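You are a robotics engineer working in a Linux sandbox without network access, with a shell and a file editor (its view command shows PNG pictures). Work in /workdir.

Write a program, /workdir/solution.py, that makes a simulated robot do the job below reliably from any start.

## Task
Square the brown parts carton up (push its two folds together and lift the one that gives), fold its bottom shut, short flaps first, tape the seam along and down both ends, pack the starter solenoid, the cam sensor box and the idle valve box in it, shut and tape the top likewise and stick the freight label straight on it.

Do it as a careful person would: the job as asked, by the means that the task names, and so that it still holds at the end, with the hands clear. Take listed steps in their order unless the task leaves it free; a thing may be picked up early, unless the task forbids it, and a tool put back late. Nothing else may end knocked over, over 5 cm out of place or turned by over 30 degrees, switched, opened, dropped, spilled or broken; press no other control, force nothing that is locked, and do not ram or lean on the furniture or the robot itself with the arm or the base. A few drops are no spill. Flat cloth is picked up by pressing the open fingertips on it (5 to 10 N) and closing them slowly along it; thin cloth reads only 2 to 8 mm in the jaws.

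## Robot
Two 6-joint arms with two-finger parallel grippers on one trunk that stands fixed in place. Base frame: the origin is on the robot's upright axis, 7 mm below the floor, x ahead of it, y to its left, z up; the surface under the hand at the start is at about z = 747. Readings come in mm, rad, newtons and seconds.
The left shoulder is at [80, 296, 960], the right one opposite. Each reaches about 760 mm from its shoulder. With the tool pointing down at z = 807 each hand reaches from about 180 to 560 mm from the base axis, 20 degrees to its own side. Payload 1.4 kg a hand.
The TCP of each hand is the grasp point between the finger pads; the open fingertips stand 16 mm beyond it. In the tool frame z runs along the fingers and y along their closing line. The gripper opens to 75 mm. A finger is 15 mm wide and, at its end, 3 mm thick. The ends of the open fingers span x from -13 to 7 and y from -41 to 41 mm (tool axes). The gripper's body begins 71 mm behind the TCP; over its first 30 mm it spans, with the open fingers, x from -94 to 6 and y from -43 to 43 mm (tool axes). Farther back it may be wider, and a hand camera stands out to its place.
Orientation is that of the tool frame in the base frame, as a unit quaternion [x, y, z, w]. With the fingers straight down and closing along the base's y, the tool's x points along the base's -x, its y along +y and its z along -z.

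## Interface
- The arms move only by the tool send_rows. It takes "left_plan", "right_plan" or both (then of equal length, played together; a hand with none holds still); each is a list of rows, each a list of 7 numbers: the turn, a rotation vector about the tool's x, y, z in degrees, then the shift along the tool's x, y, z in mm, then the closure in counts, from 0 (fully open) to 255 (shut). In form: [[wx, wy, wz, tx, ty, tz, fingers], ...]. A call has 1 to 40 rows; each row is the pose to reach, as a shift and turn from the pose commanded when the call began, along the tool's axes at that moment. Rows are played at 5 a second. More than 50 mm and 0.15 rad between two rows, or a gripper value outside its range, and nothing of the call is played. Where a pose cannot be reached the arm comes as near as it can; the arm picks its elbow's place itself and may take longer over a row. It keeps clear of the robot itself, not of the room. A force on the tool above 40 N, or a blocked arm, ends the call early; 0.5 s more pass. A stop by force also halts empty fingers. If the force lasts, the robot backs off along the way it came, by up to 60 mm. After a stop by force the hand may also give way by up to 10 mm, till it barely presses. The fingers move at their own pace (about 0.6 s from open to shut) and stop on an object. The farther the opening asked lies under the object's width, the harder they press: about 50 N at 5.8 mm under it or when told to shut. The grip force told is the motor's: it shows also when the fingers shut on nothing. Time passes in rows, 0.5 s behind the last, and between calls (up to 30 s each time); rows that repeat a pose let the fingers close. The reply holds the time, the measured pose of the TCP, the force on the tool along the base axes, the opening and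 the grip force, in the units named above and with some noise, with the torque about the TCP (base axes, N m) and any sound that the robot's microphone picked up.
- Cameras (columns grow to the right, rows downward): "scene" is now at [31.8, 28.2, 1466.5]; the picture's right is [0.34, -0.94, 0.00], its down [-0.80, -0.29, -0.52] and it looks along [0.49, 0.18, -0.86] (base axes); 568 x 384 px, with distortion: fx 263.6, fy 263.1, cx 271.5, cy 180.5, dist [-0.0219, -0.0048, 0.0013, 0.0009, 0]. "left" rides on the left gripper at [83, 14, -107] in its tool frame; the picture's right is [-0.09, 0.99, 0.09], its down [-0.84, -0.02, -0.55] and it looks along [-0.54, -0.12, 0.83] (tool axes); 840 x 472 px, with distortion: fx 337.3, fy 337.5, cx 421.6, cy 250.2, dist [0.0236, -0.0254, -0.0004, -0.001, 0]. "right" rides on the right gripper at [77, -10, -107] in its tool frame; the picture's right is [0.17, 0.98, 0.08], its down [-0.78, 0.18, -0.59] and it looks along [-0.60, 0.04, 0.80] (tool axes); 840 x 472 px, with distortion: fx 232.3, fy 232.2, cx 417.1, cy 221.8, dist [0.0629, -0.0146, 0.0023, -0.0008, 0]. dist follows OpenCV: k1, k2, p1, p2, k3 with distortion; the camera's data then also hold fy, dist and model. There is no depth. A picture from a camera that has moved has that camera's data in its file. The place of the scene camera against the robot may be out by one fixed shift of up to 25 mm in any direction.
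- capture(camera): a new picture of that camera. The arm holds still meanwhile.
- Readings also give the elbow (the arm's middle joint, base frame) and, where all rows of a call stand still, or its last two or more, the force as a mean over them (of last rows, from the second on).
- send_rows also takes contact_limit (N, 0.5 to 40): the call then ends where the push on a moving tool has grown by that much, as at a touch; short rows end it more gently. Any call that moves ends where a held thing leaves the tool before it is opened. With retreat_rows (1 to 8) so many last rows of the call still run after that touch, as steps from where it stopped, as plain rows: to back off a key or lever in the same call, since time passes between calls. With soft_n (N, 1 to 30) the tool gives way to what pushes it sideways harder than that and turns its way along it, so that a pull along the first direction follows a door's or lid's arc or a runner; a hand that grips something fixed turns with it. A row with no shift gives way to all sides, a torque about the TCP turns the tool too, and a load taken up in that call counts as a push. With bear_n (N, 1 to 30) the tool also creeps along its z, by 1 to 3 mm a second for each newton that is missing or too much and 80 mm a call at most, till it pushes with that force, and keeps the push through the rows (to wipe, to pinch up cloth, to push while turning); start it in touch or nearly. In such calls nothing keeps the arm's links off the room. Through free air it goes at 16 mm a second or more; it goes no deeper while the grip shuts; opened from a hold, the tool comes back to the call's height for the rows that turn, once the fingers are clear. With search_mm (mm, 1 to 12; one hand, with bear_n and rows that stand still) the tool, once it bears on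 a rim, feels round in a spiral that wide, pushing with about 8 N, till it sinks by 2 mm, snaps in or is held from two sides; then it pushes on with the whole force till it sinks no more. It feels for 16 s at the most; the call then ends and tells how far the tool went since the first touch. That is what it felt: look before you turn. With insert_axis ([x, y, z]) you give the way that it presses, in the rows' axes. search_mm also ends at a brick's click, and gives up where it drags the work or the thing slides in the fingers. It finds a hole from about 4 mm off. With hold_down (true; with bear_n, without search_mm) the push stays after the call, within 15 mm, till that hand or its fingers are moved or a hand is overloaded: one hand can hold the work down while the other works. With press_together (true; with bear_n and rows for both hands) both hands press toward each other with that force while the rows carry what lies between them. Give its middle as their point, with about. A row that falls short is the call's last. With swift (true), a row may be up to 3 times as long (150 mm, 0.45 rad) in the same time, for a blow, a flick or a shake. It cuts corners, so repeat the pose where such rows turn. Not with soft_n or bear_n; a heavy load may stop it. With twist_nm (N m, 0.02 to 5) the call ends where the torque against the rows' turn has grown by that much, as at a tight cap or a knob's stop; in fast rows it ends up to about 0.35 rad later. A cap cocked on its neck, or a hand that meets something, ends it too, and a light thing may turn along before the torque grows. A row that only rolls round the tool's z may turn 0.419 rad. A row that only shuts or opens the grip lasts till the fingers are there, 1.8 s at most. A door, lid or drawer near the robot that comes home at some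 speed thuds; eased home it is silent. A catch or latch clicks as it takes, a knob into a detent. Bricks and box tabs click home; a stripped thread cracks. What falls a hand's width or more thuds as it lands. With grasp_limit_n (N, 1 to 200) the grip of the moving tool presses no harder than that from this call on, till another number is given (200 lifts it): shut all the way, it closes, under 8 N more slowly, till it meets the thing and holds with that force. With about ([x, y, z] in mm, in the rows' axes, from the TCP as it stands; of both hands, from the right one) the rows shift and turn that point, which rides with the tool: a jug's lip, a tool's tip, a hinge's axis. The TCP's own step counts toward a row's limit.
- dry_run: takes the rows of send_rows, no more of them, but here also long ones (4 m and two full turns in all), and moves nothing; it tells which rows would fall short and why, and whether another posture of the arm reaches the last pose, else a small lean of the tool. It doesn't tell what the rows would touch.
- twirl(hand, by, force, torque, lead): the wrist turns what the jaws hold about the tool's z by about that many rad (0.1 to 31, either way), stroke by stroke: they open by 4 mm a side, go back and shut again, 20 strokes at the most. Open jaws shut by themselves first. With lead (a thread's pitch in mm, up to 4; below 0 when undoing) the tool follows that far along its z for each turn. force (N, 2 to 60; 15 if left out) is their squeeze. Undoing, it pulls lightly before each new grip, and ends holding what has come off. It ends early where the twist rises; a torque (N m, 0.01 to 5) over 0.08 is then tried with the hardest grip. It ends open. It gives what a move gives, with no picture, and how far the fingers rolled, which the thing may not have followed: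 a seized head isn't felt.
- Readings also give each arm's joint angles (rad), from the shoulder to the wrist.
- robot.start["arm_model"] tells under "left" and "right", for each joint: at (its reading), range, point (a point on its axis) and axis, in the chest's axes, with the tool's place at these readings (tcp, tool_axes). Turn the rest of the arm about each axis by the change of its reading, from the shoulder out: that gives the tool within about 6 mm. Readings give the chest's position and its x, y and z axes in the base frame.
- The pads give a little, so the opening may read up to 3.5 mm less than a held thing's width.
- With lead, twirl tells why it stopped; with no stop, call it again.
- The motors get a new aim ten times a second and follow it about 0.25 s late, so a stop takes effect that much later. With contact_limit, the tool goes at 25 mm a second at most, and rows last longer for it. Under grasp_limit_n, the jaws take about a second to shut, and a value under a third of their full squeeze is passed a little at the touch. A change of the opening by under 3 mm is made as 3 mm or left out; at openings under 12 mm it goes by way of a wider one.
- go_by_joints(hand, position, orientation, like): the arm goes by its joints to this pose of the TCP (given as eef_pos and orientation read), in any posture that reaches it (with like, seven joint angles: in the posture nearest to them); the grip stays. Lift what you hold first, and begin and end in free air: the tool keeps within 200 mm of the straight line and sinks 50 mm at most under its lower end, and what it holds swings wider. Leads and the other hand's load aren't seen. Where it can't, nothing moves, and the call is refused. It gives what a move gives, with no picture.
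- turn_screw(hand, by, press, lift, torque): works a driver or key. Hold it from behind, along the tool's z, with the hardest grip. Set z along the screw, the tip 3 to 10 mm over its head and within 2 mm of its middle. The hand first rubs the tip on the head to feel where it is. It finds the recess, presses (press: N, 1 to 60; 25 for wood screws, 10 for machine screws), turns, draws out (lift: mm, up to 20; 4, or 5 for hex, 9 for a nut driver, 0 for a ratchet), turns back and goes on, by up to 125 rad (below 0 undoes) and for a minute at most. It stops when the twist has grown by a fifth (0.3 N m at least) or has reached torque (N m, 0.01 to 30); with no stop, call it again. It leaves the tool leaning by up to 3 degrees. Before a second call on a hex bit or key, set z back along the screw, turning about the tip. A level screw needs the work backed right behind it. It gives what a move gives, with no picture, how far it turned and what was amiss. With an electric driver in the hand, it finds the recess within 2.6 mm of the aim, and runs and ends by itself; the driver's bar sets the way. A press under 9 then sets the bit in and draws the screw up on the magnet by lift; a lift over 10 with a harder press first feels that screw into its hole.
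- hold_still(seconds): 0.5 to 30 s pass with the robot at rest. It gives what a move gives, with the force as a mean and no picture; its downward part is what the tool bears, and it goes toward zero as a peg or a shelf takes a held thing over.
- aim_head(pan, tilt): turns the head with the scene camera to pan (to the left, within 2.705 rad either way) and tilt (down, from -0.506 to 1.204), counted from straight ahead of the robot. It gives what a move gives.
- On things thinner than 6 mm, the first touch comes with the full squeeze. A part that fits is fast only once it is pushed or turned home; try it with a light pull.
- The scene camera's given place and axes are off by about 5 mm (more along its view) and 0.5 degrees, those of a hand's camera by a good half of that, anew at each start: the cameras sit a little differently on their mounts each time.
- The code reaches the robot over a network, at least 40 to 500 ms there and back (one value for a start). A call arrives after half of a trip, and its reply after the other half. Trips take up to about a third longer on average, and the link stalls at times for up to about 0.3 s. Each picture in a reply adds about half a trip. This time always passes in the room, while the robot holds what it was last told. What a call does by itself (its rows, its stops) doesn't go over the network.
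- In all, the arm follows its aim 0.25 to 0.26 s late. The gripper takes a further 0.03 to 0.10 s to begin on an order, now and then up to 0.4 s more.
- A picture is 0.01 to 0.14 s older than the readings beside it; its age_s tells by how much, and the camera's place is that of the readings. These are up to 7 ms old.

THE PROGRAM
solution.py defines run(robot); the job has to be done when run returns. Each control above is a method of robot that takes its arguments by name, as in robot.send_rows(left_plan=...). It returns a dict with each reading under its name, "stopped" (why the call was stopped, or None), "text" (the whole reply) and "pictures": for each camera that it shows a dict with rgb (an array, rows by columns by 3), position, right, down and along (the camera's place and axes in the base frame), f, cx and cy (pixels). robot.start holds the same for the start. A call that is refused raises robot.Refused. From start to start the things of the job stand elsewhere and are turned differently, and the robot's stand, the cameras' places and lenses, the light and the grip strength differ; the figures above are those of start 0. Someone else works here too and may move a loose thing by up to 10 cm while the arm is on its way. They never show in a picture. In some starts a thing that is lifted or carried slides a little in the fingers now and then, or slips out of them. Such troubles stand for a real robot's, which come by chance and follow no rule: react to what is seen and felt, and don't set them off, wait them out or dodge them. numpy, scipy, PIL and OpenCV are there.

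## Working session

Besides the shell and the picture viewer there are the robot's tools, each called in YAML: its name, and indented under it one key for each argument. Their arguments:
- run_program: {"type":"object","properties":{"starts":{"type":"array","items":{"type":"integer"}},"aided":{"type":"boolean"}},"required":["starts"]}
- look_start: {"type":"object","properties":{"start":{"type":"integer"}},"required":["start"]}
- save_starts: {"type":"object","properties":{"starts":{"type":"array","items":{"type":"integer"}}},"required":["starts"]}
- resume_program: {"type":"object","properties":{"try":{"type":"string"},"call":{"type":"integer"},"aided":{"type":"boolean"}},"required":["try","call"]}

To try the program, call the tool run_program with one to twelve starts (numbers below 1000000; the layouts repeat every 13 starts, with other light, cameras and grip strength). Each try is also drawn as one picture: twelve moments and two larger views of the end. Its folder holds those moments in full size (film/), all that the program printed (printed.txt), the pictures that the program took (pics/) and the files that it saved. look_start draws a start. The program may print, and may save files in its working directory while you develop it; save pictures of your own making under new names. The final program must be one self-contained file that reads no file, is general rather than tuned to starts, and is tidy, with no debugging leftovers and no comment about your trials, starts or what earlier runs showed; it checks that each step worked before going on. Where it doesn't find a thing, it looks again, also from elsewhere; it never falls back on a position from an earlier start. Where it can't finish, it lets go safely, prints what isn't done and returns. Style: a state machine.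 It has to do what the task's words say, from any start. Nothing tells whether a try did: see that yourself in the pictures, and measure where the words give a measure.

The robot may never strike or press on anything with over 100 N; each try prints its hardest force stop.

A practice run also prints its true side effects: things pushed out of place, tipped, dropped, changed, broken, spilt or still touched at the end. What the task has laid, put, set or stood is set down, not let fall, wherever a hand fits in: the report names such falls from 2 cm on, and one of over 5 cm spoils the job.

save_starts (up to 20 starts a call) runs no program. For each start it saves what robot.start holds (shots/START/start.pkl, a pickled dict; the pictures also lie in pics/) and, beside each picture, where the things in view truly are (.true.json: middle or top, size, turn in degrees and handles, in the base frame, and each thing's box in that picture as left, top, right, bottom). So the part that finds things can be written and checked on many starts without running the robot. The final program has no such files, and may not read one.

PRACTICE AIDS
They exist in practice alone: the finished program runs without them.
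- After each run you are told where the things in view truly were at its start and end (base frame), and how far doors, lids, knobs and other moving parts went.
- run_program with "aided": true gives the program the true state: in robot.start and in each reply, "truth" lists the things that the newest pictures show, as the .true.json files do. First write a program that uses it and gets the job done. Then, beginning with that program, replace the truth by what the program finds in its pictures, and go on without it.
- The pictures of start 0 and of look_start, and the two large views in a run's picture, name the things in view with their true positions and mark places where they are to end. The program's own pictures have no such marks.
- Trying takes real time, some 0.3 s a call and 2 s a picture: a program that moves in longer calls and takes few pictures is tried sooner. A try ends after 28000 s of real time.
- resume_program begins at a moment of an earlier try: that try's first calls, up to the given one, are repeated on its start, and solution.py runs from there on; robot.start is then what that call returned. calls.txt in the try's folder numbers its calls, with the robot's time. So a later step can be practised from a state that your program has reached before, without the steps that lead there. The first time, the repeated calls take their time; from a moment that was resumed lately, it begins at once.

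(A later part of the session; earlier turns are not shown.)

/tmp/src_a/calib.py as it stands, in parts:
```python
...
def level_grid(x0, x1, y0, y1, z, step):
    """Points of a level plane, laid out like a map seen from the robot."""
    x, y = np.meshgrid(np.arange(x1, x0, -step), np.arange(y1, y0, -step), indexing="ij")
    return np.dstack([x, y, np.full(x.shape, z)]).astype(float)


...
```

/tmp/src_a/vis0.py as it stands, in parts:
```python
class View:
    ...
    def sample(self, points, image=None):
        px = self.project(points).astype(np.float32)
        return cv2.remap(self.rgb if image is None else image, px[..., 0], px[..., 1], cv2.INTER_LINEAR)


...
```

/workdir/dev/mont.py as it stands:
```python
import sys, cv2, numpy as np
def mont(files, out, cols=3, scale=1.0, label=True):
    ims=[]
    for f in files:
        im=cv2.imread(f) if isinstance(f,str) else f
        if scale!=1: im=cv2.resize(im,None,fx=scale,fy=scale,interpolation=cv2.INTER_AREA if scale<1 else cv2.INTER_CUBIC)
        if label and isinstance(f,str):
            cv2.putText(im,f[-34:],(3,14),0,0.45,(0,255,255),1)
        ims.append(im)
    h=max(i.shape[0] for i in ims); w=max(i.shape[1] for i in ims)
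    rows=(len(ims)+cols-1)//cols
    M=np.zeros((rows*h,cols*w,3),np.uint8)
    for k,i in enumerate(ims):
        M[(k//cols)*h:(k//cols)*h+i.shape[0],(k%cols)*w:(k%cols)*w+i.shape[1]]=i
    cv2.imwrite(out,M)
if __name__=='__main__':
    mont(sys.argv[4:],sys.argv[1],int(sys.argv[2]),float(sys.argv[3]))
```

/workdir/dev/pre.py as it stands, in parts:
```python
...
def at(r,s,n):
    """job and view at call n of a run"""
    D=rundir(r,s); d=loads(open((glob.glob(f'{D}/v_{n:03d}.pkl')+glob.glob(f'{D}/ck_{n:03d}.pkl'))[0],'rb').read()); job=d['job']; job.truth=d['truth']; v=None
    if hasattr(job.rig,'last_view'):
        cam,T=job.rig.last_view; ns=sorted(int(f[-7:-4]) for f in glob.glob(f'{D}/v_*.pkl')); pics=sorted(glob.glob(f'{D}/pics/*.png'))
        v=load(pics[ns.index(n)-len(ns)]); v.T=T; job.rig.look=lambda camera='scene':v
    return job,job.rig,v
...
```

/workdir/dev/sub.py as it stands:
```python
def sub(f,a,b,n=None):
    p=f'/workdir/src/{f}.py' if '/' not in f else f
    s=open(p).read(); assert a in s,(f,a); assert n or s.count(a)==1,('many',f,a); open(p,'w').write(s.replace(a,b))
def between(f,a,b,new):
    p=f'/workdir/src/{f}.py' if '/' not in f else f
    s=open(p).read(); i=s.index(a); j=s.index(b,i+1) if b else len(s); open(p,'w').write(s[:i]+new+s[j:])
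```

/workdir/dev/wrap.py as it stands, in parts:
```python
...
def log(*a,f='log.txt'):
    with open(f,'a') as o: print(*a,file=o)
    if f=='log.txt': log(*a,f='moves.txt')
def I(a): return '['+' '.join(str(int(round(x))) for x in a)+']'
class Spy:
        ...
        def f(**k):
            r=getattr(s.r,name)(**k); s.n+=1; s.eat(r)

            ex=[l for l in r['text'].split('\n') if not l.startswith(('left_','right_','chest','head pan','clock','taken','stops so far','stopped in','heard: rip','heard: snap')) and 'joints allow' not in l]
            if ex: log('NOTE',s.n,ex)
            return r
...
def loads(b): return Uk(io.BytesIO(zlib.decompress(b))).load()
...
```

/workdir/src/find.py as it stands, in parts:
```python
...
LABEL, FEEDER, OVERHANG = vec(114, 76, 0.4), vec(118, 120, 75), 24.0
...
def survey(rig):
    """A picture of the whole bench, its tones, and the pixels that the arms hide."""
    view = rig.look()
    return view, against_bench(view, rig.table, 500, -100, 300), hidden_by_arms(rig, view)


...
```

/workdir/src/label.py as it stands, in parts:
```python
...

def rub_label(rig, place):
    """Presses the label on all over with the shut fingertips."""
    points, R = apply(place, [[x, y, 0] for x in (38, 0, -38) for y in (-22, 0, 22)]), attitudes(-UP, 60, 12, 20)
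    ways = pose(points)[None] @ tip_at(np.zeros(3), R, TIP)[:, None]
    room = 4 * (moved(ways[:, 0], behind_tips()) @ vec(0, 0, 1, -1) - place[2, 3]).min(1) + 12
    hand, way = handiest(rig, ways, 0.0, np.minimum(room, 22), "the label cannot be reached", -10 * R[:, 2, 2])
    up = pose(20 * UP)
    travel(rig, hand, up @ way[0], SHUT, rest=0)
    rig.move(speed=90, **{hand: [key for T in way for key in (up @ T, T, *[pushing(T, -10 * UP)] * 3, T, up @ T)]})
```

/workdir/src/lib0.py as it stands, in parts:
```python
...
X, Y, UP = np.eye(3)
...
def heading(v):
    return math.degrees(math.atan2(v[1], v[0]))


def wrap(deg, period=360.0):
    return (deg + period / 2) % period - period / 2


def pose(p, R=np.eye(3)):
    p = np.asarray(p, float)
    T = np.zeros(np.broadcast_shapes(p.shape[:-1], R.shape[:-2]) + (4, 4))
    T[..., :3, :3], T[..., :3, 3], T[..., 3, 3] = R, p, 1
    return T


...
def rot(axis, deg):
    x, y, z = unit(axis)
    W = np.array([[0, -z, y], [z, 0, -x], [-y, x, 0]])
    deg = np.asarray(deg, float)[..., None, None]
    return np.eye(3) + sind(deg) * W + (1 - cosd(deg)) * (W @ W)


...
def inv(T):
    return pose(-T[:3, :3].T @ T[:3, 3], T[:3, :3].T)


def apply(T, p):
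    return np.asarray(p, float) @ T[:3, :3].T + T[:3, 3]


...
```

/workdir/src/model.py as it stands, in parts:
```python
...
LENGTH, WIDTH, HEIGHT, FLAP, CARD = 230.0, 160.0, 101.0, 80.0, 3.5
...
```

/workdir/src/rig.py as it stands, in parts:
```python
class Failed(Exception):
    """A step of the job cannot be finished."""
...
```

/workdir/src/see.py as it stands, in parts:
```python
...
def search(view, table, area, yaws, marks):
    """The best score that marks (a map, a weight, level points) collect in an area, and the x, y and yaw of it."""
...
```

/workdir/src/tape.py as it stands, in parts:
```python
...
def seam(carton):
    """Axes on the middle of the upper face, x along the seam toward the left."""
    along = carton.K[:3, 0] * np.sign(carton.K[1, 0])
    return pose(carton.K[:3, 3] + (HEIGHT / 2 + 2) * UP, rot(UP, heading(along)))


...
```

View /workdir/runs/105_start104/film.png

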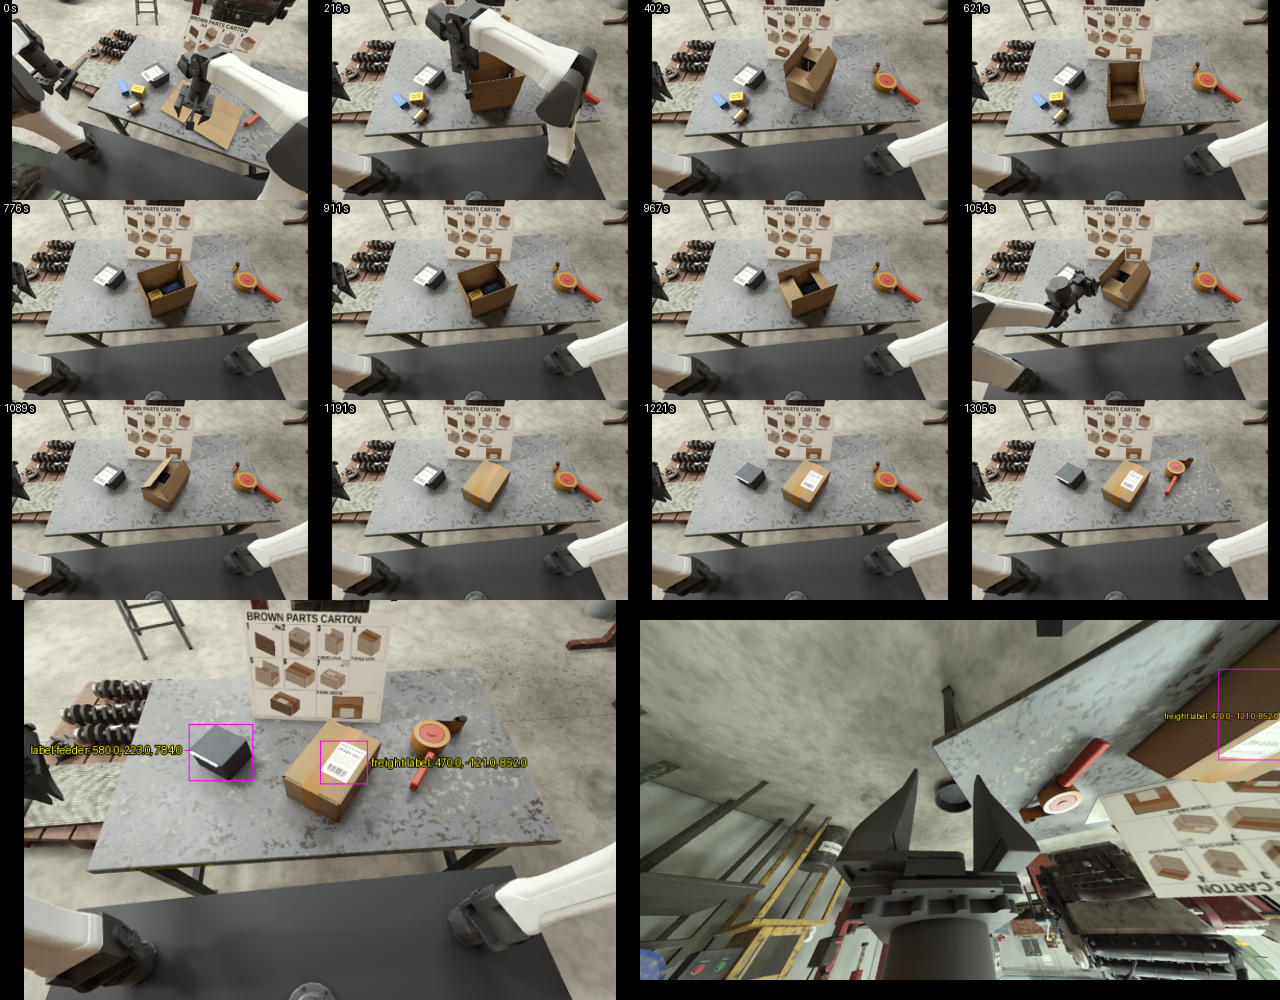

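```bash
cd /workdir && cat src/find.py
```

```text
BROWN, AMBER, RED = (0.2, 0.3), (0.3, 0.45), (0.5, 0.03)
BLUE, YELLOW, BRASS = (-0.22, -0.27), (0.17, 0.65), (0.08, 0.25)
ROLLER, ROLLER_RADIUS = vec(149, -51, 0), 12.5
LABEL, FEEDER, OVERHANG = vec(114, 76, 0.4), vec(118, 120, 75), 24.0
INWARD = places_round(np.zeros(3), range(-280, 121, 40), range(-160, 201, 40), 0)[1:]


class Thing:
    """Something on the bench: its pose P, `level` above the bench, and its scale against the nominal size.

    Each kind tells its colour, its solids of that colour, the marks that find it and the boxes that it fills."""
    area, yaws, least, stretch, overhang = (190, 760, -300, 520), range(0, 360, 10), 0.8, 1e-3, 400
    hand, middle = "left", np.zeros(3)

    def __init__(self, name, colour, level):
        self.name, self.colour, self.level = name, colour, level
        self.P, self.scale, self.plainness, self.lost = None, 1.0, 1.0, True

    def paint(self, shades):
        return likeness(shades, self.colour)

    def shape(self, P, scale):
        return [apply(P, scale * solid) for solid in self.solids]

    def presence(self, view, likely):
        """How much of the thing's place shows its colour; NaN if the place is hidden."""
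        inside = likely[silhouette(view, self.shape(self.P, self.scale)) > 0]
        return np.nanmean(inside) if np.isfinite(inside).sum() > 0.3 * len(inside) else np.nan

    def guess(self, rig, view, shades, hidden):
        """The score of the likeliest place on the bench, its x, y and yaw, and the map of the thing's colour."""
        own = np.where(hidden | off_bench(rig, view, self.overhang), 0, self.paint(shades)).astype(np.float32)
        dark, bare = (np.where(hidden, blank, image).astype(np.float32)
                      for image, blank in ((darkness(shades), 0), (bareness(shades), 0.6)))
        return *search(view, rig.table, self.area, self.yaws, self.marks(own, dark, bare)), own

    def locate(self, rig, view, shades, hidden):
        """Looks for the thing all over the bench, but not at the hidden pixels. False if it is not there."""
        score, (x, y, yaw), own = self.guess(rig, view, shades, hidden)
        if score < self.least:
            return False
        self.P = pose([x, y, rig.table + self.scale * self.level], rot(UP, yaw))
        own[hidden] = np.nan
        self.fit(rig, view, shades, own, 0.3, (5, 3, 2))
        self.plainness, self.lost = self.presence(view, own), False
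        self.lay(rig, self.P)
        return True

    def lay(self, rig, P):
        self.P, rig.things[self.name], rig.room[self.name] = P, self, self.boxes(P)

    def hold(self, rig, hand, G):
        """Notes that a hand has taken the thing off the bench, with the tool at G in the thing's axes."""
        rig.room.pop(self.name, None)
        rig.arms[hand].take(moved(inv(G), self.balls()), self.weight, apply(inv(G), self.middle), self.P @ G)

    def confirm(self, rig, camera):
        """Takes a last look before the thing is gripped, and corrects its pose by that."""
        view = rig.look(camera)
        shades = against_bench(view, rig.table, *self.P[:2, 3], 170)
        own = np.where(hidden_by_arms(rig, view), np.nan, self.paint(shades)).astype(np.float32)
        fits = self.fit(rig, view, shades, own, 0.55, (5, 3, 2) if camera == "scene" else (16, 9, 5, 2.5))
        self.lay(rig, self.P)
        self.lost = self.presence(view, own) < (0.35 if fits else 0.6) * self.plainness
        if self.lost:
            raise Failed(f"the {self.name} is no longer where it was")

    def fit(self, rig, view, shades, own, least, reaches):
        """Sets the thing where the picture shows its outline, if at least that share of the outline fits."""
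        def placed(x):
            scale = 1 + np.clip(x[3], -0.12, 0.12)
            return pose([*(self.P[:2, 3] + x[:2]), rig.table + scale * self.level], rot(UP, x[2]) @ self.P[:3, :3]), scale

        x, share = self.match(view, shades, own, placed, [vec(0, 0, yaw, 0) for yaw in self.turns], reaches)
        if share >= least:
            self.P, self.scale = placed(x)
        return share >= least

    def match(self, view, shades, own, placed, starts, reaches):
        return max((fit_outline([(view, own)], lambda x: self.shape(*placed(x)), start, (10, 10, 12, self.stretch), reaches)
                    for start in starts), key=lambda fit: fit[1], default=(None, 0))


class Part(Thing):
    """A thing to pack, with the squeeze that it takes, about what it weighs and how deep it is gripped."""
    stretch, turns, overhang = 0.04, (0, -25, 25, 55, 90, -55), 60

    def __init__(self, name, colour, size, squeeze, weight, bite):
        super().__init__(name, colour, size[2] / 2)
        self.nominal, self.squeeze, self.weight, self.bite = vec(*size), squeeze, weight, bite
        self.solids = box_edges([(np.eye(4), self.nominal)])

    @property
    def size(self):
        return self.scale * self.nominal

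    @property
    def crown(self):
        return (self.size[2] / 2 - 1) * UP

    @property
    def gape(self):
        return min(self.size[1] + 24, 75)

    def marks(self, own, dark, bare):
        length, width, height = self.nominal
        around = rim(0, 0, height / 2, length + 50, width + 50)
        return [(own, 1, patch(0, 0, height / 2, length - 10, width - 10)), (own, -0.5, around), (bare, 0.5, around)]

    def boxes(self, P):
        return [(P, self.size)]

    def balls(self):
        return outline_balls(self.boxes(np.eye(4)), 0.0)

    def grasp(self, along, tilt, lean=0.0, deeper=0.0):
        place = np.multiply.outer(along, X) + np.multiply.outer((self.size[2] / 2 - self.bite) * (1 - deeper), UP)
        return pose(place, rot(X, lean) @ rot(Y, tilt) @ frame(-UP, -Y))


class Solenoid(Part):
    """A brass can between a dark flange and a black cap; x points toward the cap, and P keeps the fingers off the flange."""
    turns, least, overhang = range(0, 360, 30), 1.2, -5

    def __init__(self):
        super().__init__("starter solenoid", BRASS, (98, 46, 46), 30, 4.5, 20)
        self.solids = [drum_edges(pose(-6 * X) @ turn(Y, 90), 22, 50)]

    def match(self, view, shades, own, placed, starts, reaches):
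        drums = ((-44, 7, 16, -0.3), (-6, 22, 50, 1), (25, 20, 12, -1))
        pieces = [(drum_edges(pose(x * X) @ turn(Y, 90), radius, length)[:48, 0], tone) for x, radius, length, tone in drums]
        pieces.append((CORNERS * (5, 50, 46) - 33.5 * X, -1))

        def drawn(x):
            P, scale = placed(x)
            eye = apply(inv(P), view.T[:3, 3])[0]
            return [(apply(P, scale * points), tone)
                    for points, tone in sorted(pieces, key=lambda piece: -np.abs(piece[0][:, 0] - eye).min())]

        x, edges = fit_drawing(view, shades, own, apply(self.P, CORNERS * (130, 130, 50)), drawn, starts, (7, 7, 14, 0.02))
        return x, 1.6 * edges

    def marks(self, own, dark, bare):
        around = rim(-6, 0, 23, 130, 84)
        return [(own, 1, patch(-6, 0, 23, 40, 36, 10)), (dark, 0.4, patch(27, 0, 23, 0, 30, 8)),
                (dark, 0.15, patch(-38, 0, 23, 0, 44, 11)), (own, -0.3, around), (bare, 0.6, around)]


class Gun(Thing):
    """The tape gun, x pointing from its handle to its roller and z away from the side plate that it ought to lie on."""
    area, yaws, turns, least = (130, 850, -720, -160), range(0, 360, 6), (0,), 0.75
    hand, weight, middle = "right", 4.4, vec(22, -5, -3)
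    handle, = box_edges([(pose([-81, -16, 0]), (133, 22, 28))])
    roll, roller = drum_edges(pose([43.5, 10.5, 0]), 54, 50), drum_edges(pose(ROLLER), ROLLER_RADIUS, 50)
    hubs = [drum_edges(pose([43.5, 10.5, z]), 36.7, 0.1) for z in (26, -26)]
    plate = np.array([[x, y, -29] for x, y in ((-38, -27), (-38, 25), (70, 25), (152, -46), (146, -57))])
    # How it can come to rest: the direction of the edge that it has rolled over, and by how much.
    RESTS = ((0, 0), (20.8, -90), (-15, -90), (-40, -90), (20.8, -180), (-7, 90))

    @staticmethod
    def balls():
        return np.array([[x, -16, 0, 17] for x in range(-135, -20, 22)]
                        + [[43.5 + 30 * cosd(a), 10.5 + 30 * sind(a), 0, 28] for a in range(0, 360, 45)]
                        + [[-141, -16, 0, 20], [105, -30, 0, 22], [*ROLLER, ROLLER_RADIUS]], float)

    def __init__(self):
        super().__init__("gun", RED, 29.0)
        self.come_to(self.RESTS[0])

    def rolled(self, edge, angle):
        """Its pose over the bench when it has rolled by an angle over that edge, which lies along x."""
        R = rot(X, angle) @ rot(UP, -edge)
        return pose(-min((solid @ R[2]).min() for solid in (self.handle, self.roll, self.roller, self.plate)) * UP, R)

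    def come_to(self, rest):
        lie = self.rolled(*rest)
        self.rest, self.level, self.solids = rest, lie[2, 3], self.hubs[:rest[1] == 0] + [self.handle]
        self.crown = vec(43.5, 10.5, 0) + 54 * lie[2, :3] if rest[1] % 180 else vec(30, 2, 26 * lie[2, 2])

    def agreement(self, view, votes, P):
        """How many pixels' votes for red and for tape speak for the pose P, and what share of its pixels that is."""
        eye = apply(inv(P), view.T[:3, 3])
        groups = {-81: [(self.handle, 1)], 43: [(self.roll, 2), (self.hubs[int(eye[2] < 0)], 1)], 149: [(self.roller, 2)]}
        pieces = [piece for x in sorted(groups, key=lambda x: -abs(x - eye[0])) for piece in groups[x]]
        drawing = np.zeros((view.h, view.w), np.uint8)
        for solid, colour in pieces + [(self.plate, 0)] * int(eye[2] < 0):
            drawing[silhouette(view, [apply(P, solid)]) > 0] = colour
        red, tape = votes[0][drawing == 1].sum(), votes[1][drawing == 2].sum()
        return red + tape, (min(red, tape) > 0) * (red + tape) / (np.count_nonzero(drawing) + 100)

    @staticmethod
    def votes(shades, own):
        return [np.where(np.isnan(own), 0, 2 * likely - 0.8) for likely in (own, likeness(shades, AMBER))]

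    def match(self, view, shades, own, placed, starts, reaches):
        if not self.rest[1]:
            return super().match(view, shades, own, placed, starts, reaches)
        votes = self.votes(shades, own)
        x = minimize(lambda x: -self.agreement(view, votes, placed(np.r_[x, 0])[0])[0], np.zeros(3), method="Nelder-Mead",
                     options={"initial_simplex": np.vstack([np.zeros(3), np.diag([10, 10, 6])]), "maxfev": 50}).x
        return np.r_[x, 0], 2 * self.agreement(view, votes, placed(np.r_[x, 0])[0])[1]

    def locate(self, rig, view, shades, hidden):
        """Tries each way of resting where it suits the picture best."""
        own = np.where(hidden | off_bench(rig, view, self.overhang), np.nan, self.paint(shades)).astype(np.float32)
        red, tape = votes = self.votes(shades, own)
        spots = [(red, weight, (x, y, 0)) for x in range(-136, -20, 22) for weight, y in ((1, -16), (-0.3, -46), (-0.3, 14))]
        spots += [(tape, 0.7, (43.5 + 46 * cosd(a), 10.5 + 46 * sind(a), 0)) for a in range(0, 360, 45)]
        spots += [(red, -1, (-162, -16, 0)), (tape, 1, ROLLER)]
        before, guesses = (self.rest, self.P), []
        for rest, half in itertools.product(self.RESTS, (0, 180)):
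            self.come_to(rest)
            lie = self.rolled(*rest)
            marks = [(image, weight, apply(lie, [spot])) for image, weight, spot in spots]
            x, y, yaw = search(view, rig.table, self.area, range(half, half + 180, 6), marks)[1]
            self.P = pose([x, y, rig.table], rot(UP, yaw)) @ lie
            self.fit(rig, view, shades, own, 0.3, (8, 4, 2.5))
            guesses.append((*self.agreement(view, votes, self.P), rest, self.P))
        self.come_to(self.RESTS[0])
        flat = super().locate(rig, view, shades, hidden)
        count, share, rest, P = max(guesses, key=lambda guess: guess[0])
        if flat and (not rest[1] or 1.2 * self.agreement(view, votes, self.P)[0] > count):
            return True
        fallen = rest[1] != 0 and share > 0.2
        rest, self.P = (rest, P) if fallen else before
        self.come_to(rest)
        if fallen:
            self.plainness, self.lost = 0.0, False
            self.lay(rig, P)
        return fallen

    def marks(self, own, dark, bare):
        return [(own, 0.8, patch(43.5, 10.5, 55, 50, 50, 12)), (own, -0.4, rim(43.5, 10.5, 55, 88, 88)),
                (own, 0.6, patch(-75, -16, 37, 110, 0, 10)), (own, -0.3, rim(-95, -16, 33, 140, 70))]

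    def boxes(self, P):
        return [(P @ pose([-82, -16, 0]), (134, 24, 40)), (P @ pose([43.5, 10.5, -2]), (109, 109, 54)),
                (P @ pose([125, -35, -2]), (74, 58, 54))]


class Feeder(Thing):
    """The dark feeder; P is the middle of the white label on it, x pointing away from the label's free end."""
    area, yaws, turns, least = (350, 860, -200, 520), range(-70, 71, 5), (0,), 0.41

    def __init__(self):
        super().__init__("feeder", None, FEEDER[2] + 1)
        self.solids = box_edges([(np.eye(4), LABEL)])

    def paint(self, shades):
        return np.clip(1.4 * shades[..., 2] + 0.2, 0, 1)

    def marks(self, own, dark, bare):
        margin = np.vstack([patch(30, 50, 75, 90, 0), patch(30, -50, 75, 90, 0), patch(71, 0, 75, 0, 70)])
        return [(own * bare, 1, patch(0, 0, 76, 104, 64)), (own, -1, margin)]

    def boxes(self, P):
        return [(P @ pose([OVERHANG + (FEEDER[0] - LABEL[0]) / 2, 0, -1 - FEEDER[2] / 2]), FEEDER),
                (P @ pose(-self.level / 2 * UP), LABEL + self.level * UP)]


class Leaflet(Thing):
    """The leaning board, known by its rows of brown drawings; P is the middle of its front foot."""
    area, yaws, turns, least = (450, 900, -600, 120), range(-51, 40, 3), (), 0.25

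    def __init__(self):
        super().__init__("leaflet", None, 0.0)
        self.solids = box_edges(self.boxes(np.eye(4)))

    def paint(self, shades):
        return np.clip(shades @ vec(0.7, 0.7, -0.7), 0, 1.5).astype(np.float32)

    def marks(self, own, dark, bare):
        marks = []
        for z, drawings, gaps in ((52, (-125, -68, 85, 125), (-165, -28, 45, 168)), (136, (-45, 52, 150), (-143, 2, 104, 192)),
                                  (211, (-143, -45, 52, 150), (-93, 3, 102))):
            marks += [(own, sign / 3, np.array([[0.36 * z, y, z] for y in ys])) for sign, ys in ((1, drawings), (-1, gaps))]
        return marks + [(own, 0.2, patch(4, 0, 10, 0, 380, 40)), (own, -0.2, patch(-10, 0, 0, 0, 380, 40))]

    def boxes(self, P):
        return [(P @ turn(Y, 20) @ pose([20, 0, 141]), (40, 420, 282))]


def new_parts():
    """The parts, in the order in which they are packed."""
    return [Solenoid(), Part("cam sensor box", BLUE, (100, 45, 40), 12, 1.2, 11),
            Part("idle valve box", YELLOW, (75, 55, 50), 12, 1.5, 9)]


def on_bench(rig, x, y):
    """How far a point lies inside the bench's outline."""
    return cv2.pointPolygonTest(rig.outline, (float(x), float(y)), True)


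def off_bench(rig, view, margin):
    """The pixels that look past the bench by more than the margin."""
    outline = rig.outline[:, 0]
    sides = ConvexHull(outline + margin * np.sign(outline - outline.mean(0))).equations
    pixels = np.stack(np.meshgrid(np.arange(1.5, view.w, 4), np.arange(1.5, view.h, 4)), -1)
    beyond = (view.on_level(pixels, rig.table)[..., :2] @ sides[:, :2].T + sides[:, 2]).max(-1) > 0
    return cv2.resize((beyond | (view.rays(pixels)[..., 2] >= 0)).astype(np.uint8), (view.w, view.h)) > 0


def covered(rig, view, names):
    """The pixels behind the things of those names."""
    return silhouette(view, [apply(T, CORNERS * np.add(size, 6)) for name in names for T, size in rig.room.get(name, ())]) > 0


def survey(rig):
    """A picture of the whole bench, its tones, and the pixels that the arms hide."""
    view = rig.look()
    return view, against_bench(view, rig.table, 500, -100, 300), hidden_by_arms(rig, view)


def seek(rig, thing, view, shades, arms):
    others = [name for name in (*rig.things, "carton") if name != thing.name]
    return thing.locate(rig, view, shades, arms | covered(rig, view, others))


def look_down_on(rig, hand, x, y):
    """Like `survey`, but of one part of the bench and by a hand's camera."""
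    mount = rig.arms[hand].mount
    sight, aims = mount[:3, :3] @ unit((0, -0.36, 1)), attitudes(-UP, 61, 12, 20)
    tools = tip_at(vec(x, y, rig.table), aims @ frame(sight, Y).T, mount[:3, 3] + 400 * sight)
    _, (T,) = handiest(rig, tools[:, None], 75, np.minimum(tools[:, 2, 3] - rig.table - 110, 25),
                       "a part of the bench cannot be looked at", -60 * aims[:, 2, 2], (hand,), ())
    travel(rig, hand, T, OPEN, rest=3)
    view = rig.look(hand)
    return view, against_bench(view, rig.table, x, y, 200), hidden_by_arms(rig, view)


def seek_all_over(rig, thing):
    """Looks for a thing with the head, and then spot by spot with a hand's camera, the likeliest spot first."""
    sight = survey(rig)
    found = seek(rig, thing, *sight)
    likeliest = thing.guess(rig, *sight)[1][:2]
    near, far, right, left = thing.area
    spots = patch((near + far) / 2, (right + left) / 2, 0, far - near - 200, left - right - 200, 200)[:, :2]
    for spot in sorted([likeliest, *spots], key=lambda spot: np.linalg.norm(spot - likeliest)):
        with suppress(Failed):
            found = found or (seek(rig, thing, *look_down_on(rig, thing.hand, *spot))
                              and seek(rig, thing, *look_down_on(rig, thing.hand, *thing.P[:2, 3])))
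    park(rig)
    return found


def find(rig, thing):
    if not seek_all_over(rig, thing):
        raise Failed(f"the {thing.name} is nowhere to be seen")


def draw_out(rig, thing, grip_room, shifts=INWARD):
    """Slides a thing, by the shut fingertips on its crown, to where grip_room(its pose) is wide. False if it cannot."""
    crown, hand, skip = apply(thing.P, thing.crown), thing.hand, (thing.name,)
    tools = tip_at(crown, attitudes(-UP, 60, 12, 20), TIP)
    upright = np.minimum(4 * (moved(tools, behind_tips()) @ vec(0, 0, 1, -1) - crown[2]).min(1) + 10, -20 * tools[:, 2, 2])
    clear = min(footing(rig, thing.boxes(thing.P), skip), 8)

    def ways(shift):
        return np.stack([pose(step) @ tools for step in (40 * UP, 0 * UP, shift / 2, shift, shift + 40 * UP)], 1)

    def spare(shift):
        return np.minimum(leeway(rig, hand, ways(shift), (*skip, "arm"), 0), upright)

    def rooms(shift):
        yield on_bench(rig, *(crown + shift)[:2]) - 50
        yield 3 * (min(footing(rig, thing.boxes(pose(s * shift) @ thing.P), skip) for s in (0.2, 0.45, 0.7, 1)) - clear) + 20
        yield grip_room(pose(shift) @ thing.P)
        yield 1.5 * spare(shift).max()

    shift, room = roomiest(shifts, rooms, 18)
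    if room < 5:
        return False
    above, *way, _ = ways(shift)[np.argmax(spare(shift))]
    down = 3 + 1.4 * thing.weight
    travel(rig, hand, above, SHUT)
    thing.lost = True
    rig.move(speed=55, rest=2, **{hand: [way[0], pushing(way[0], -down * UP)] + [
        pushing(T, 0.35 * (down + thing.weight) * unit(shift) - down * UP, apply(T, TIP)) for T in way]})
    rig.move(speed=80, **{hand: [rig.tool(hand), pose(40 * UP) @ rig.tool(hand)]})
    thing.lay(rig, pose(shift) @ thing.P)
    park(rig, hand)
    find(rig, thing)
    return True


def card_map(rig, view, shades, arms):
    return view, np.where(arms | covered(rig, view, rig.things), np.nan, likeness(shades, BROWN)).astype(np.float32)


def fit_carton(found, carton):
    """The carton as the map shows it, and the share of its outline that fits."""
    flaps = np.r_[carton.bottom, carton.top]
    skew = 0 if carton.square < 5 or carton.bottom.min() > 80 else 8 if carton.bottom.max() < 15 else 3
    spread = np.r_[25, 25, 8, skew, 5 * ((flaps > 15) & (flaps < 80))]
    free = spread > 0

    def changed(x):
        d = np.zeros(12)
        d[free] = x
        rise = WIDTH / 2 * abs(carton.K[2, 1]) * (sind(carton.square + d[3]) - sind(carton.square))
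        return Carton(pose(rise * UP) @ carton.shifted(*d[:3]), carton.square + d[3], carton.bottom + d[4:8], carton.top + d[8:])

    x, share = fit_outline([found], lambda x: box_edges(changed(x).boxes()), np.zeros(free.sum()), spread[free])
    return changed(x), share


def search_carton(rig, found, carton, reach, swing):
    """The carton shifted and turned to where most of it is card-coloured."""
    (x, y, z), (view, likely) = carton.K[:3, 3], found
    boxes = carton.boxes(pose([0, 0, z - rig.table], carton.K[:3, :3]))
    points = outline_balls([(T, 0.9 * np.array(size)) for T, size in boxes])[::2, :3]
    points[:, 2] = 12 * np.round(points[:, 2] / 12)
    marks = [(np.nan_to_num(likely, nan=0.3), np.mean(points[:, 2] == level), points[points[:, 2] == level])
             for level in np.unique(points[:, 2])]
    _, place = search(view, rig.table, (x - reach, x + reach, y - reach, y + reach), range(-swing, swing + 1, 4), marks)
    return carton.at(carton.shifted(*(place - [x, y, 0])))


def find_flat_carton(rig, view, shades, arms):
    """The flat carton, searched for on the bench before the robot, its bottom flaps toward the robot."""
    found = card_map(rig, view, shades, arms)
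    carton = search_carton(rig, found, opened(rig, (450, -80, -90), 2), 240, 60)
    for _ in range(2):
        carton, share = fit_carton(found, carton)
    if share < 0.5:
        raise Failed("the flat carton is nowhere to be seen")
    carton.become(rig, carton)
    rig.card_seen = found[1]
    return carton


def seek_carton(rig, found, carton, reach):
    """The best fit of a carton that has got shifted and turned."""
    guesses = [search_carton(rig, found, carton.at(carton.shifted(0, 0, yaw)), reach, 0) for yaw in range(-48, 49, 12)]
    return max((fit_carton(found, fit_carton(found, guess)[0]) for guess in guesses), key=lambda fit: fit[1])


def relook(rig, carton, *others):
    """Parks the arms and brings the carton and the things up to date. Of other shapes that the carton may have,
    the one that fits best is taken; gives its number, 0 for the expected one."""
    park(rig)
    view, shades, arms = sight = survey(rig)
    found = card_map(rig, *sight)
    fits = [fit_carton(found, fit_carton(found, shape)[0]) for shape in (carton, *others)]
    for doubtful, reach in ((0.7, 160), (0.55, 400)):
        if max(share for _, share in fits) < doubtful:
            wide = [seek_carton(rig, found, shape, reach) for shape in (carton, *others)]
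            fits = [far if far[1] > near[1] + 0.1 else near for near, far in zip(fits, wide)]
    best = int(np.argmax([share + 0.05 * (k == 0) for k, (_, share) in enumerate(fits)]))
    if fits[best][1] < 0.5:
        raise Failed("the carton does not look as it should")
    carton.become(rig, fits[best][0])
    rig.card_seen = found[1]
    for thing in list(rig.things.values()):
        likely = np.where(arms | covered(rig, view, ["carton"]), np.nan, thing.paint(shades))
        if thing.lost:
            seek(rig, thing, *sight)
        elif thing.turns and thing.presence(view, likely) < 0.75 * thing.plainness:
            near = silhouette(view, [apply(T, CORNERS * np.add(size, (300, 300, 0))) for T, size in thing.boxes(thing.P)])
            seek(rig, thing, view, shades, arms | (near == 0))
    return best


def reach_for_carton(rig, hand, T, grip):
    """Takes a hand to a pose by the carton, and makes sure that the carton has stayed where it was meanwhile."""
    travel(rig, hand, T, grip, rest=0)
    view, likely = card_map(rig, *survey(rig))
    near = cv2.dilate(covered(rig, view, ["carton"]).astype(np.uint8), np.ones((41, 41))) > 0
    fresh = (likely > 0.75) & (rig.card_seen < 0.25) & near & ~covered(rig, view, ["carton"])
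    if cv2.erode(fresh.astype(np.uint8), np.ones((3, 3))).sum() > 40:
        raise Failed("the carton is no longer where it was")
```

```bash
cd /workdir && grep -n "def seam" -A22 src/tape.py | head -60; cat src/vis0.py | sed -n 1,53p; cat dev/wrap.py | head -120
```

```text
176:def seam(carton):
177-    """Axes on the middle of the upper face, x along the seam toward the left."""
178-    along = carton.K[:3, 0] * np.sign(carton.K[1, 0])
179-    return pose(carton.K[:3, 3] + (HEIGHT / 2 + 2) * UP, rot(UP, heading(along)))
180-
181-
182-def gun_at(S, along, up, lean):
183-    """The gun's pose with its roller at a place in the seam's axes S and its handle leaning."""
184-    R = rot(Y, lean) @ np.column_stack([-UP, -X, Y])
185-    return S @ pose(vec(along, 0, up) - R @ ROLLER, R)
186-
187-
188-def taping_arm(rig, S, G, places):
189-    """The balls of the right arm and the gun at these places of a stroke, and its joints' least margin."""
190-    q, margin = rig.arms["right"].joints(np.array([gun_at(S, *place) @ G for place in places]))
191-    gun = moved(inv(G), np.vstack([Gun.balls(), HANDLE_BERTH]))
192-    return arm_balls(rig.arms["right"], q, np.vstack([hand_balls(22), gun])), margin.min()
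193-
194-
195-def flap_hold(S, along, up, tilt=52.0):
196-    """The left hand astride the seam, its fingers' sloped edges on both long flaps."""
197-    return S @ tip_at(vec(along, 0, up), rot(Y, tilt) @ frame(-UP, -Y), TIP)
198-
--
348:def seam_gapes(rig, carton):
349-    """Whether the carton's dark inside shows between the long flaps."""
350-    view, shades, _ = survey(rig)
351-    brightness = pick(shades, view.project(apply(seam(carton), patch(0, 0, 0, 110, 70, 5)))[None])[..., 2]
352-    return np.percentile(brightness, 75) - np.percentile(brightness, 5) > 1.3
353-
354-
355-def tape(rig, carton, gun, end):
356-    """Takes the gun, shuts the long flaps and lays one strip. Gives the grasp by which the gun is still held."""
357-    stroke = Stroke(rig, gun, seam(carton))
358-    lift_gun(rig, gun, stroke.G)
359-    rig.move(rest=3, right=pose(70 * UP) @ gun.P @ stroke.G)
360-    stroke.check_grasp()
361-    stroke.shut_flaps()
362-    stroke.up_the_far_end()
363-    carton.square, carton.flaps(end)[:] = 90.0, 90
364-    carton.become(rig, carton)
365-    stroke.along_the_seam()
366-    stroke.down_the_near_end()
367-    return stroke.G
class View:
    """A picture with its lens and its place."""

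    def __init__(self, pic):
        self.rgb = np.ascontiguousarray(pic["rgb"])
        self.K = np.array([[pic["f"], 0, pic["cx"]], [0, pic.get("fy", pic["f"]), pic["cy"]], [0, 0, 1.0]])
        self.dist = np.array(pic.get("dist", np.zeros(5)), float)
        u, _, vt = np.linalg.svd(np.column_stack([pic["right"], pic["down"], pic["along"]]))
        self.T = pose(pic["position"], u @ vt)
        self.h, self.w = self.rgb.shape[:2]
        r = np.linspace(0, 2.6, 131)
        slope = 1 + 3 * self.dist[0] * r ** 2 + 5 * self.dist[1] * r ** 4 + 7 * self.dist[4] * r ** 6
        self.reach = r[np.minimum.accumulate(slope) > 0.35][-1]

    def project(self, points, T=None):
        c = apply(inv(self.T if T is None else T), points)
        z = np.maximum(c[..., 2], 1e-3)
        x, y = c[..., 0] / z, c[..., 1] / z
        k1, k2, p1, p2, k3 = self.dist
        r2 = np.minimum(x * x + y * y, self.reach ** 2)
        g = 1 + r2 * (k1 + r2 * (k2 + r2 * k3))
        u = x * g + 2 * p1 * x * y + p2 * (r2 + 2 * x * x)
        v = y * g + p1 * (r2 + 2 * y * y) + 2 * p2 * x * y
        out = np.stack([self.K[0, 0] * u + self.K[0, 2], self.K[1, 1] * v + self.K[1, 2]], -1)
        return np.where((x * x + y * y > self.reach ** 2)[..., None], -1e4, out)

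    def rays(self, pixels):
        px = np.asarray(pixels, float)
        xy = cv2.undistortPoints(px.reshape(-1, 1, 2), self.K, self.dist).reshape(px.shape)
        return np.concatenate([xy, np.ones(px.shape[:-1] + (1,))], -1) @ self.T[:3, :3].T

    def on_level(self, pixels, z):
        d = self.rays(pixels)
        return self.T[:3, 3] + d * ((z - self.T[2, 3]) / d[..., 2:])

    def sample(self, points, image=None):
        px = self.project(points).astype(np.float32)
        return cv2.remap(self.rgb if image is None else image, px[..., 0], px[..., 1], cv2.INTER_LINEAR)


def refine(residuals, x, spread, rounds=6, prior=None, soft=1.0):
    """Robust Gauss-Newton; `spread` is how far each unknown is expected to lie from `prior`."""
    x, spread = np.array(x, float), np.asarray(spread, float)
    prior = np.zeros(len(x)) if prior is None else np.array(prior, float)
    for _ in range(rounds):
        r = residuals(x)
        J = np.column_stack([(residuals(x + 1e-3 * e) - r) / 1e-3 for e in np.diag(spread)])
        w = 1 / (1 + (r / max(soft, 1.5 * np.median(np.abs(r)))) ** 2)
        step = np.linalg.solve(J.T @ (J * w[:, None]) + np.eye(len(x)), J.T @ (w * r) + (x - prior) / spread)
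        x -= step * spread
        if np.abs(step).max() < 2e-3:
            break
    return x
import pickle, base64, io, sys, time, traceback, zlib
np.set_printoptions(precision=1,suppress=True,linewidth=170)
def log(*a,f='log.txt'):
    with open(f,'a') as o: print(*a,file=o)
    if f=='log.txt': log(*a,f='moves.txt')
def I(a): return '['+' '.join(str(int(round(x))) for x in a)+']'
class Spy:
    def __init__(s,robot,n=0):
        s.r=robot; s.n=n; s.start=robot.start; s.Refused=robot.Refused; s.truth={}; s.fresh=set(); s.eat(robot.start)
    def eat(s,r):
        s.fresh=set()
        for t in r.get('truth') or []:
            k=t['name'].replace('brown parts carton ','').replace('brown parts ',''); s.truth[k]=t; s.fresh.add(k)
    def __getattr__(s,name):
        def f(**k):
            r=getattr(s.r,name)(**k); s.n+=1; s.eat(r)

            ex=[l for l in r['text'].split('\n') if not l.startswith(('left_','right_','chest','head pan','clock','taken','stops so far','stopped in','heard: rip','heard: snap')) and 'joints allow' not in l]
            if ex: log('NOTE',s.n,ex)
            return r
        return f
def angles(sp):
    ab=lambda k:''.join(w[0] for w in k.split()[:2])
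    c=sp.truth.get('carton') if 'carton' in sp.fresh else None
    w=[(180-sp.truth[k]['now'] if k[0]=='b' else sp.truth[k]['now']) for k in sorted(sp.fresh) if k.endswith('wall')]
    return (f"W={w[-1]:.0f} " if w else '')+' '.join(f"{ab(k)}={sp.truth[k]['now']:.0f}" for k in sorted(sp.fresh,key=lambda k:k.split()[::-1]) if k.endswith('flap') and abs(sp.truth[k]['now'])>1.5)+(f" |{I(c['centre'])} y{c['yaw']:.0f} t{c['tilt']}" if c else '')
Job.taped=None; Gun.rest=(0,0); Gun.crown=vec(30,2,26); Job.bottom_brightness=-np.inf; Thing.lost=False; Arm.adrift=False; Arm.shunned=()
class Pk(pickle.Pickler):
    def persistent_id(s,o):
        if isinstance(o,Spy): return 'SPY'
        if isinstance(o,type) and issubclass(o,Exception): return 'Failed'
        if isinstance(o,type) and globals().get(o.__name__) is o: return o.__name__
        if isinstance(o,np.ndarray) and o.size>100000: return 'NONE'
class Uk(pickle.Unpickler):
    def persistent_load(s,k): return globals().get(k)
def dumps(o):
    b=io.BytesIO(); Pk(b).dump(o); return zlib.compress(b.getvalue())
def loads(b): return Uk(io.BytesIO(zlib.decompress(b))).load()
def checkpoint(job,tag='ck'): open(f'{tag}_{SPY.n:03d}.pkl','wb').write(dumps(dict(job=job,n=SPY.n,truth=SPY.truth)))
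def around(owner,name):
    def deco(w):
        f=globals()[name] if owner is None else getattr(owner,name)
        g=lambda *a,**k:w(f,*a,**k)
        if owner is None: globals()[name]=g
        else: setattr(owner,name,g)
    return deco
def caller(n=2):
    return '<'.join([f.name for f in traceback.extract_stack()[::-1] if f.name not in ('<lambda>','_','caller','play','move','swing','grip','go','look','survey','work')][:n])
def P3(P): return I([*P[:2,3],heading(P[:3,0])])
@around(Rig,'play')
def _(f,rig,paths,*a,**k):
    try: return f(rig,paths,*a,**k)
    finally: log(' ',SPY.n,caller(),*[f"{h[0]}{I(rig.tool(h)[:3,3])} d{I((rig.tool(h)-rig.aim(h))[:3,3])} r{I(np.degrees(rotvec(rig.tool(h)[:3,:3]@rig.aim(h)[:3,:3].T)))} F{I(rig.reading[h+'_ft_force'])} o{rig.opening(h):.1f}" for h in paths],*rig.heard,f='moves.txt')
@around(Rig,'look')
def _(f,rig,camera='scene'):
    v=f(rig,camera); rig.last_view=(camera,v.T); checkpoint(JOB,'v'); return v
SHARES=[]
@around(None,'fit_outline')
def _(f,*a,**k):
    r=f(*a,**k); SHARES.append(r[1]); return r
@around(Job,'look')
def _(f,job,*others):
    c=job.carton; K=c.K; del SHARES[:]; r='X'
    try: r=f(job,*others); return r
    finally:
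        log(SPY.n,' seen',r,P3(c.K),'d',I([*(c.K-K)[:2,3],wrap(heading(c.K[:3,0])-heading(K[:3,0]))]),round(c.square),I(c.bottom if c.K[2,2]>-.5 else c.top),I(100*np.array(SHARES[-1-len(others):])),'|',angles(SPY)); checkpoint(job)
@around(Job,'step')
def _(f,job):
    log('==',SPY.n,job.state,job.tries,round(job.rig.reading['clock']),'s cpu',round(time.process_time())); checkpoint(job); return f(job)
def tinfo(t):
    x=SPY.truth.get({'gun':'red tape gun','feeder':'freight label'}.get(t.name,t.name)); return f"T{I([*x['centre'],x['yaw'],x['tilt']])}" if x else ''
@around(Thing,'locate')
def _(f,t,*a):
    r=f(t,*a); log(SPY.n,' locate',t.name,r and P3(t.P),round(t.scale,2),round(float(t.plainness),2),tinfo(t)); return r
@around(Gun,'locate')
def _(f,t,*a):
    r=f(t,*a)
    if t.rest[1]: log(SPY.n,' fallen',r,t.rest,P3(t.P),tinfo(t))
    return r
@around(Thing,'confirm')
def _(f,t,*a):
    P=t.P; del SHARES[:]
    try: return f(t,*a)
    finally: log(SPY.n,' confirm',t.name,P3(P),P3(t.P),round(t.scale,2),round(max(SHARES,default=0),2),tinfo(t))
@around(None,'grasp_seen')
def _(f,rig,t,G):
    r=f(rig,t,G); log(SPY.n,' grasp',r[:3,3]-G[:3,3],np.degrees(rotvec(r[:3,:3]@G[:3,:3].T)),SHARES[-1:] and round(SHARES[-1],2)); return r
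@around(None,'roomiest')
def _(f,*a):
    r=f(*a)
    if 'standing' not in caller(3): log(SPY.n,' place',caller(1),P3(r[0]) if r[0].ndim==2 else I(r[0]),round(r[1]))
    return r
@around(Stroke,'go')
def _(f,s,*keys):
    r=f(s,*keys); log('    roller',I(keys[-1]),I(s.roller()),f='moves.txt'); return r
def _trace(name):
    @around(None,name)
    def _(f,*a,**k):
        log(SPY.n,name,*[P3(x) if isinstance(x,np.ndarray) and x.shape==(4,4) else x for x in a[2:4] if isinstance(x,int) or isinstance(x,np.ndarray) and x.shape==(4,4)]); return f(*a,**k)
for _n in 'steady press_shut drag square_up carry bend tuck push_down move_gun tape roll_over restage put_in tow latch lay_label rub_label seek_all_over roll_gun draw_out'.split(): _trace(_n)
@around(Failed,'__init__')
def _(f,e,*a): f(e,*a); log('!!',SPY.n,a[0][:110],'@',caller(4))
def run(robot):
    global SPY,JOB
    if 'CK' in globals():
        d=loads(base64.b64decode(CK)); SPY=Spy(robot,d['n']); SPY.truth={**d['truth'],**SPY.truth}; JOB=d['job']; JOB.rig.robot=SPY; JOB.troubles=(Failed,robot.Refused); JOB.tries=0
    else: SPY=Spy(robot); JOB=Job(SPY)
    try:
        if 'main' in globals(): return main(JOB)
        if 'CK' in globals() and JOB.carton is not None: JOB.look()
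        if 'UNTIL' in globals():
            JOB.TRIES=globals().get('TRIES',2)
            while JOB.state not in (UNTIL,'done') and JOB.step(): pass
        else: JOB.run()
    except Exception as e: log('CRASH',' < '.join(f'{f.name}:{f.line[:70]}' for f in traceback.extract_tb(e.__traceback__)[:0:-1] if f.name not in ('_','<lambda>')),repr(e))
    log('END',SPY.n,JOB.state,round(JOB.rig.reading['clock']),'s cpu',round(time.process_time())); checkpoint(JOB)
@around(None,'route')
def _(f,rig,hand,goal,skip,width):
    try: return f(rig,hand,goal,skip,width)
    except Failed:
```

```bash
cd /workdir && cat > dev/lab.py <<'E'
exec(open('/workdir/dev/pre.py').read())
import re
ims=[]
for r in map(int,sys.argv[1:]):
  for D in sorted(glob.glob(f'runs/{r:03d}_start*')):
    s=int(D.split('start')[1]); L=open(D+'/log.txt').read()
    m=re.search(r'(\d+) rub_label',L)
    if not m: continue
    ns=sorted(int(f[-7:-4]) for f in glob.glob(f'{D}/v_*.pkl')); n0=max(n for n in ns if n<=int(m[1])); n1=min(n for n in ns if n>n0)
    out=[]
    for n in (n0,n1):
        job,rig,v=at(r,s,n); c=loads(open(f'{D}/ck_{n:03d}.pkl','rb').read())['job'].carton
        try: P=seen_label(rig,c); Q=inv(seam(c))@P; out.append(f"{I(Q[:2,3])} {wrap(heading(Q[:3,0]),180):.1f}")
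        except Failed as e: out.append('X')
        if n==n0:
            g=apply(seam(c),level_grid(-130,130,-95,95,0,1.5)); ims.append(v.sample(g)[...,::-1])
    t=job.truth; 
    print(r,s,*out,'| true',wrap(t['freight label']['yaw']-t['carton']['yaw'],90), end=' || ' if len(ims)%2 else '\n')
while len(ims)%10: ims.append(ims[0]*0)
cv2.imwrite('/tmp/a.png',np.vstack([np.hstack(ims[k:k+10]) for k in range(0,len(ims),10)]))
E
python3 - <<'E'
exec(open('/workdir/dev/sub.py').read())
sub('label','def rub_label(','''def seen_label(rig, carton):
    """The place of the label, which is the colourless patch on the carton's top."""
    view, shades, _ = survey(rig)
    grid = level_grid(3 - LENGTH / 2, LENGTH / 2 - 2, 3 - WIDTH / 2, WIDTH / 2 - 2, 0, 2.0)
    warmth = view.sample(apply(seam(carton), grid), shades)[..., :2].sum(-1)
    pale = cv2.morphologyEx((warmth < np.percentile(warmth, 60) / 2).astype(np.uint8), cv2.MORPH_OPEN, np.ones((9, 9)), borderValue=0)
    points = grid[pale > 0, :2].astype(np.float32)
    if not 0.6 < 4 * len(points) / (LABEL[0] * LABEL[1]) < 1.4:
        raise Failed("the label does not lie on the carton")
    middle, (length, width), yaw = cv2.minAreaRect(points)
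    return seam(carton) @ pose([*middle, 0], rot(UP, yaw + 90 * (width > length)))


def rub_label(''')
E
grep -n "def level_grid" -A5 src/*.py; python3 dev/lab.py 99 103 105
```

```text
src/calib.py:9:def level_grid(x0, x1, y0, y1, z, step):
src/calib.py-10-    """Points of a level plane, laid out like a map seen from the robot."""
src/calib.py-11-    x, y = np.meshgrid(np.arange(x1, x0, -step), np.arange(y1, y0, -step), indexing="ij")
src/calib.py-12-    return np.dstack([x, y, np.full(x.shape, z)]).astype(float)
src/calib.py-13-
src/calib.py-14-
99 78 [-5 26] 0.0 [-5 26] 0.0 | true 2.0 || 99 80 X X | true 0.0
99 81 [-3 30] 0.0 [-3 30] 0.0 | true 0.0 || 99 82 [-3 -34] 0.0 [-3 -33] 0.0 | true 1.0
99 84 [-3 -29] 0.0 [-3 -29] 0.0 | true 0.0 || 99 85 [-4 29] 0.0 [-4 30] 0.0 | true 1.0
99 86 X X | true 0.0 || 99 87 [-4 28] 0.0 [-4 30] 0.0 | true 0.0
103 90 [-3 28] 0.0 [-3 28] 0.0 | true 1.0 || 103 91 [-5 29] 0.0 [-5 30] 0.0 | true 1.0
103 92 [-7 -27] 0.0 [-7 -27] 0.0 | true 0.0 || 103 93 [1 31] 0.0 [0 31] 0.0 | true 0.0
103 94 X X | true 0.0 || 103 95 [-2 30] 0.0 [-2 30] 0.0 | true 0.0
103 96 [-4 28] 0.0 [-4 28] 0.0 | true 1.0 || 103 97 [-1 29] 0.0 [-1 29] 0.0 | true 0.0
103 98 [-4 32] 0.0 [-4 32] 0.0 | true 0.0 || 103 99 [-5 -32] 0.0 [-5 -32] 0.0 | true 0.0
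105 100 [-4 32] 0.0 [-4 33] 0.0 | true 0.0 || 105 101 X X | true 0.0
105 102 [-2 30] 0.0 [-2 31] 0.0 | true 1.0 || 105 104 [-4 29] 0.0 [-4 29] 0.0 | true 1.0
105 105 [-6 -28] 0.0 [-6 -28] 0.0 | true 1.0 || 105 106 [2 32] 0.0 [2 32] 0.0 | true -1.0
105 107 X X | true 0.0 || 105 108 [-2 28] 0.0 [-2 28] 0.0 | true 0.0
105 88 X X | true 2.0 || 105 89 [-2 34] 0.0 [-2 34] 0.0 | true 0.0
```

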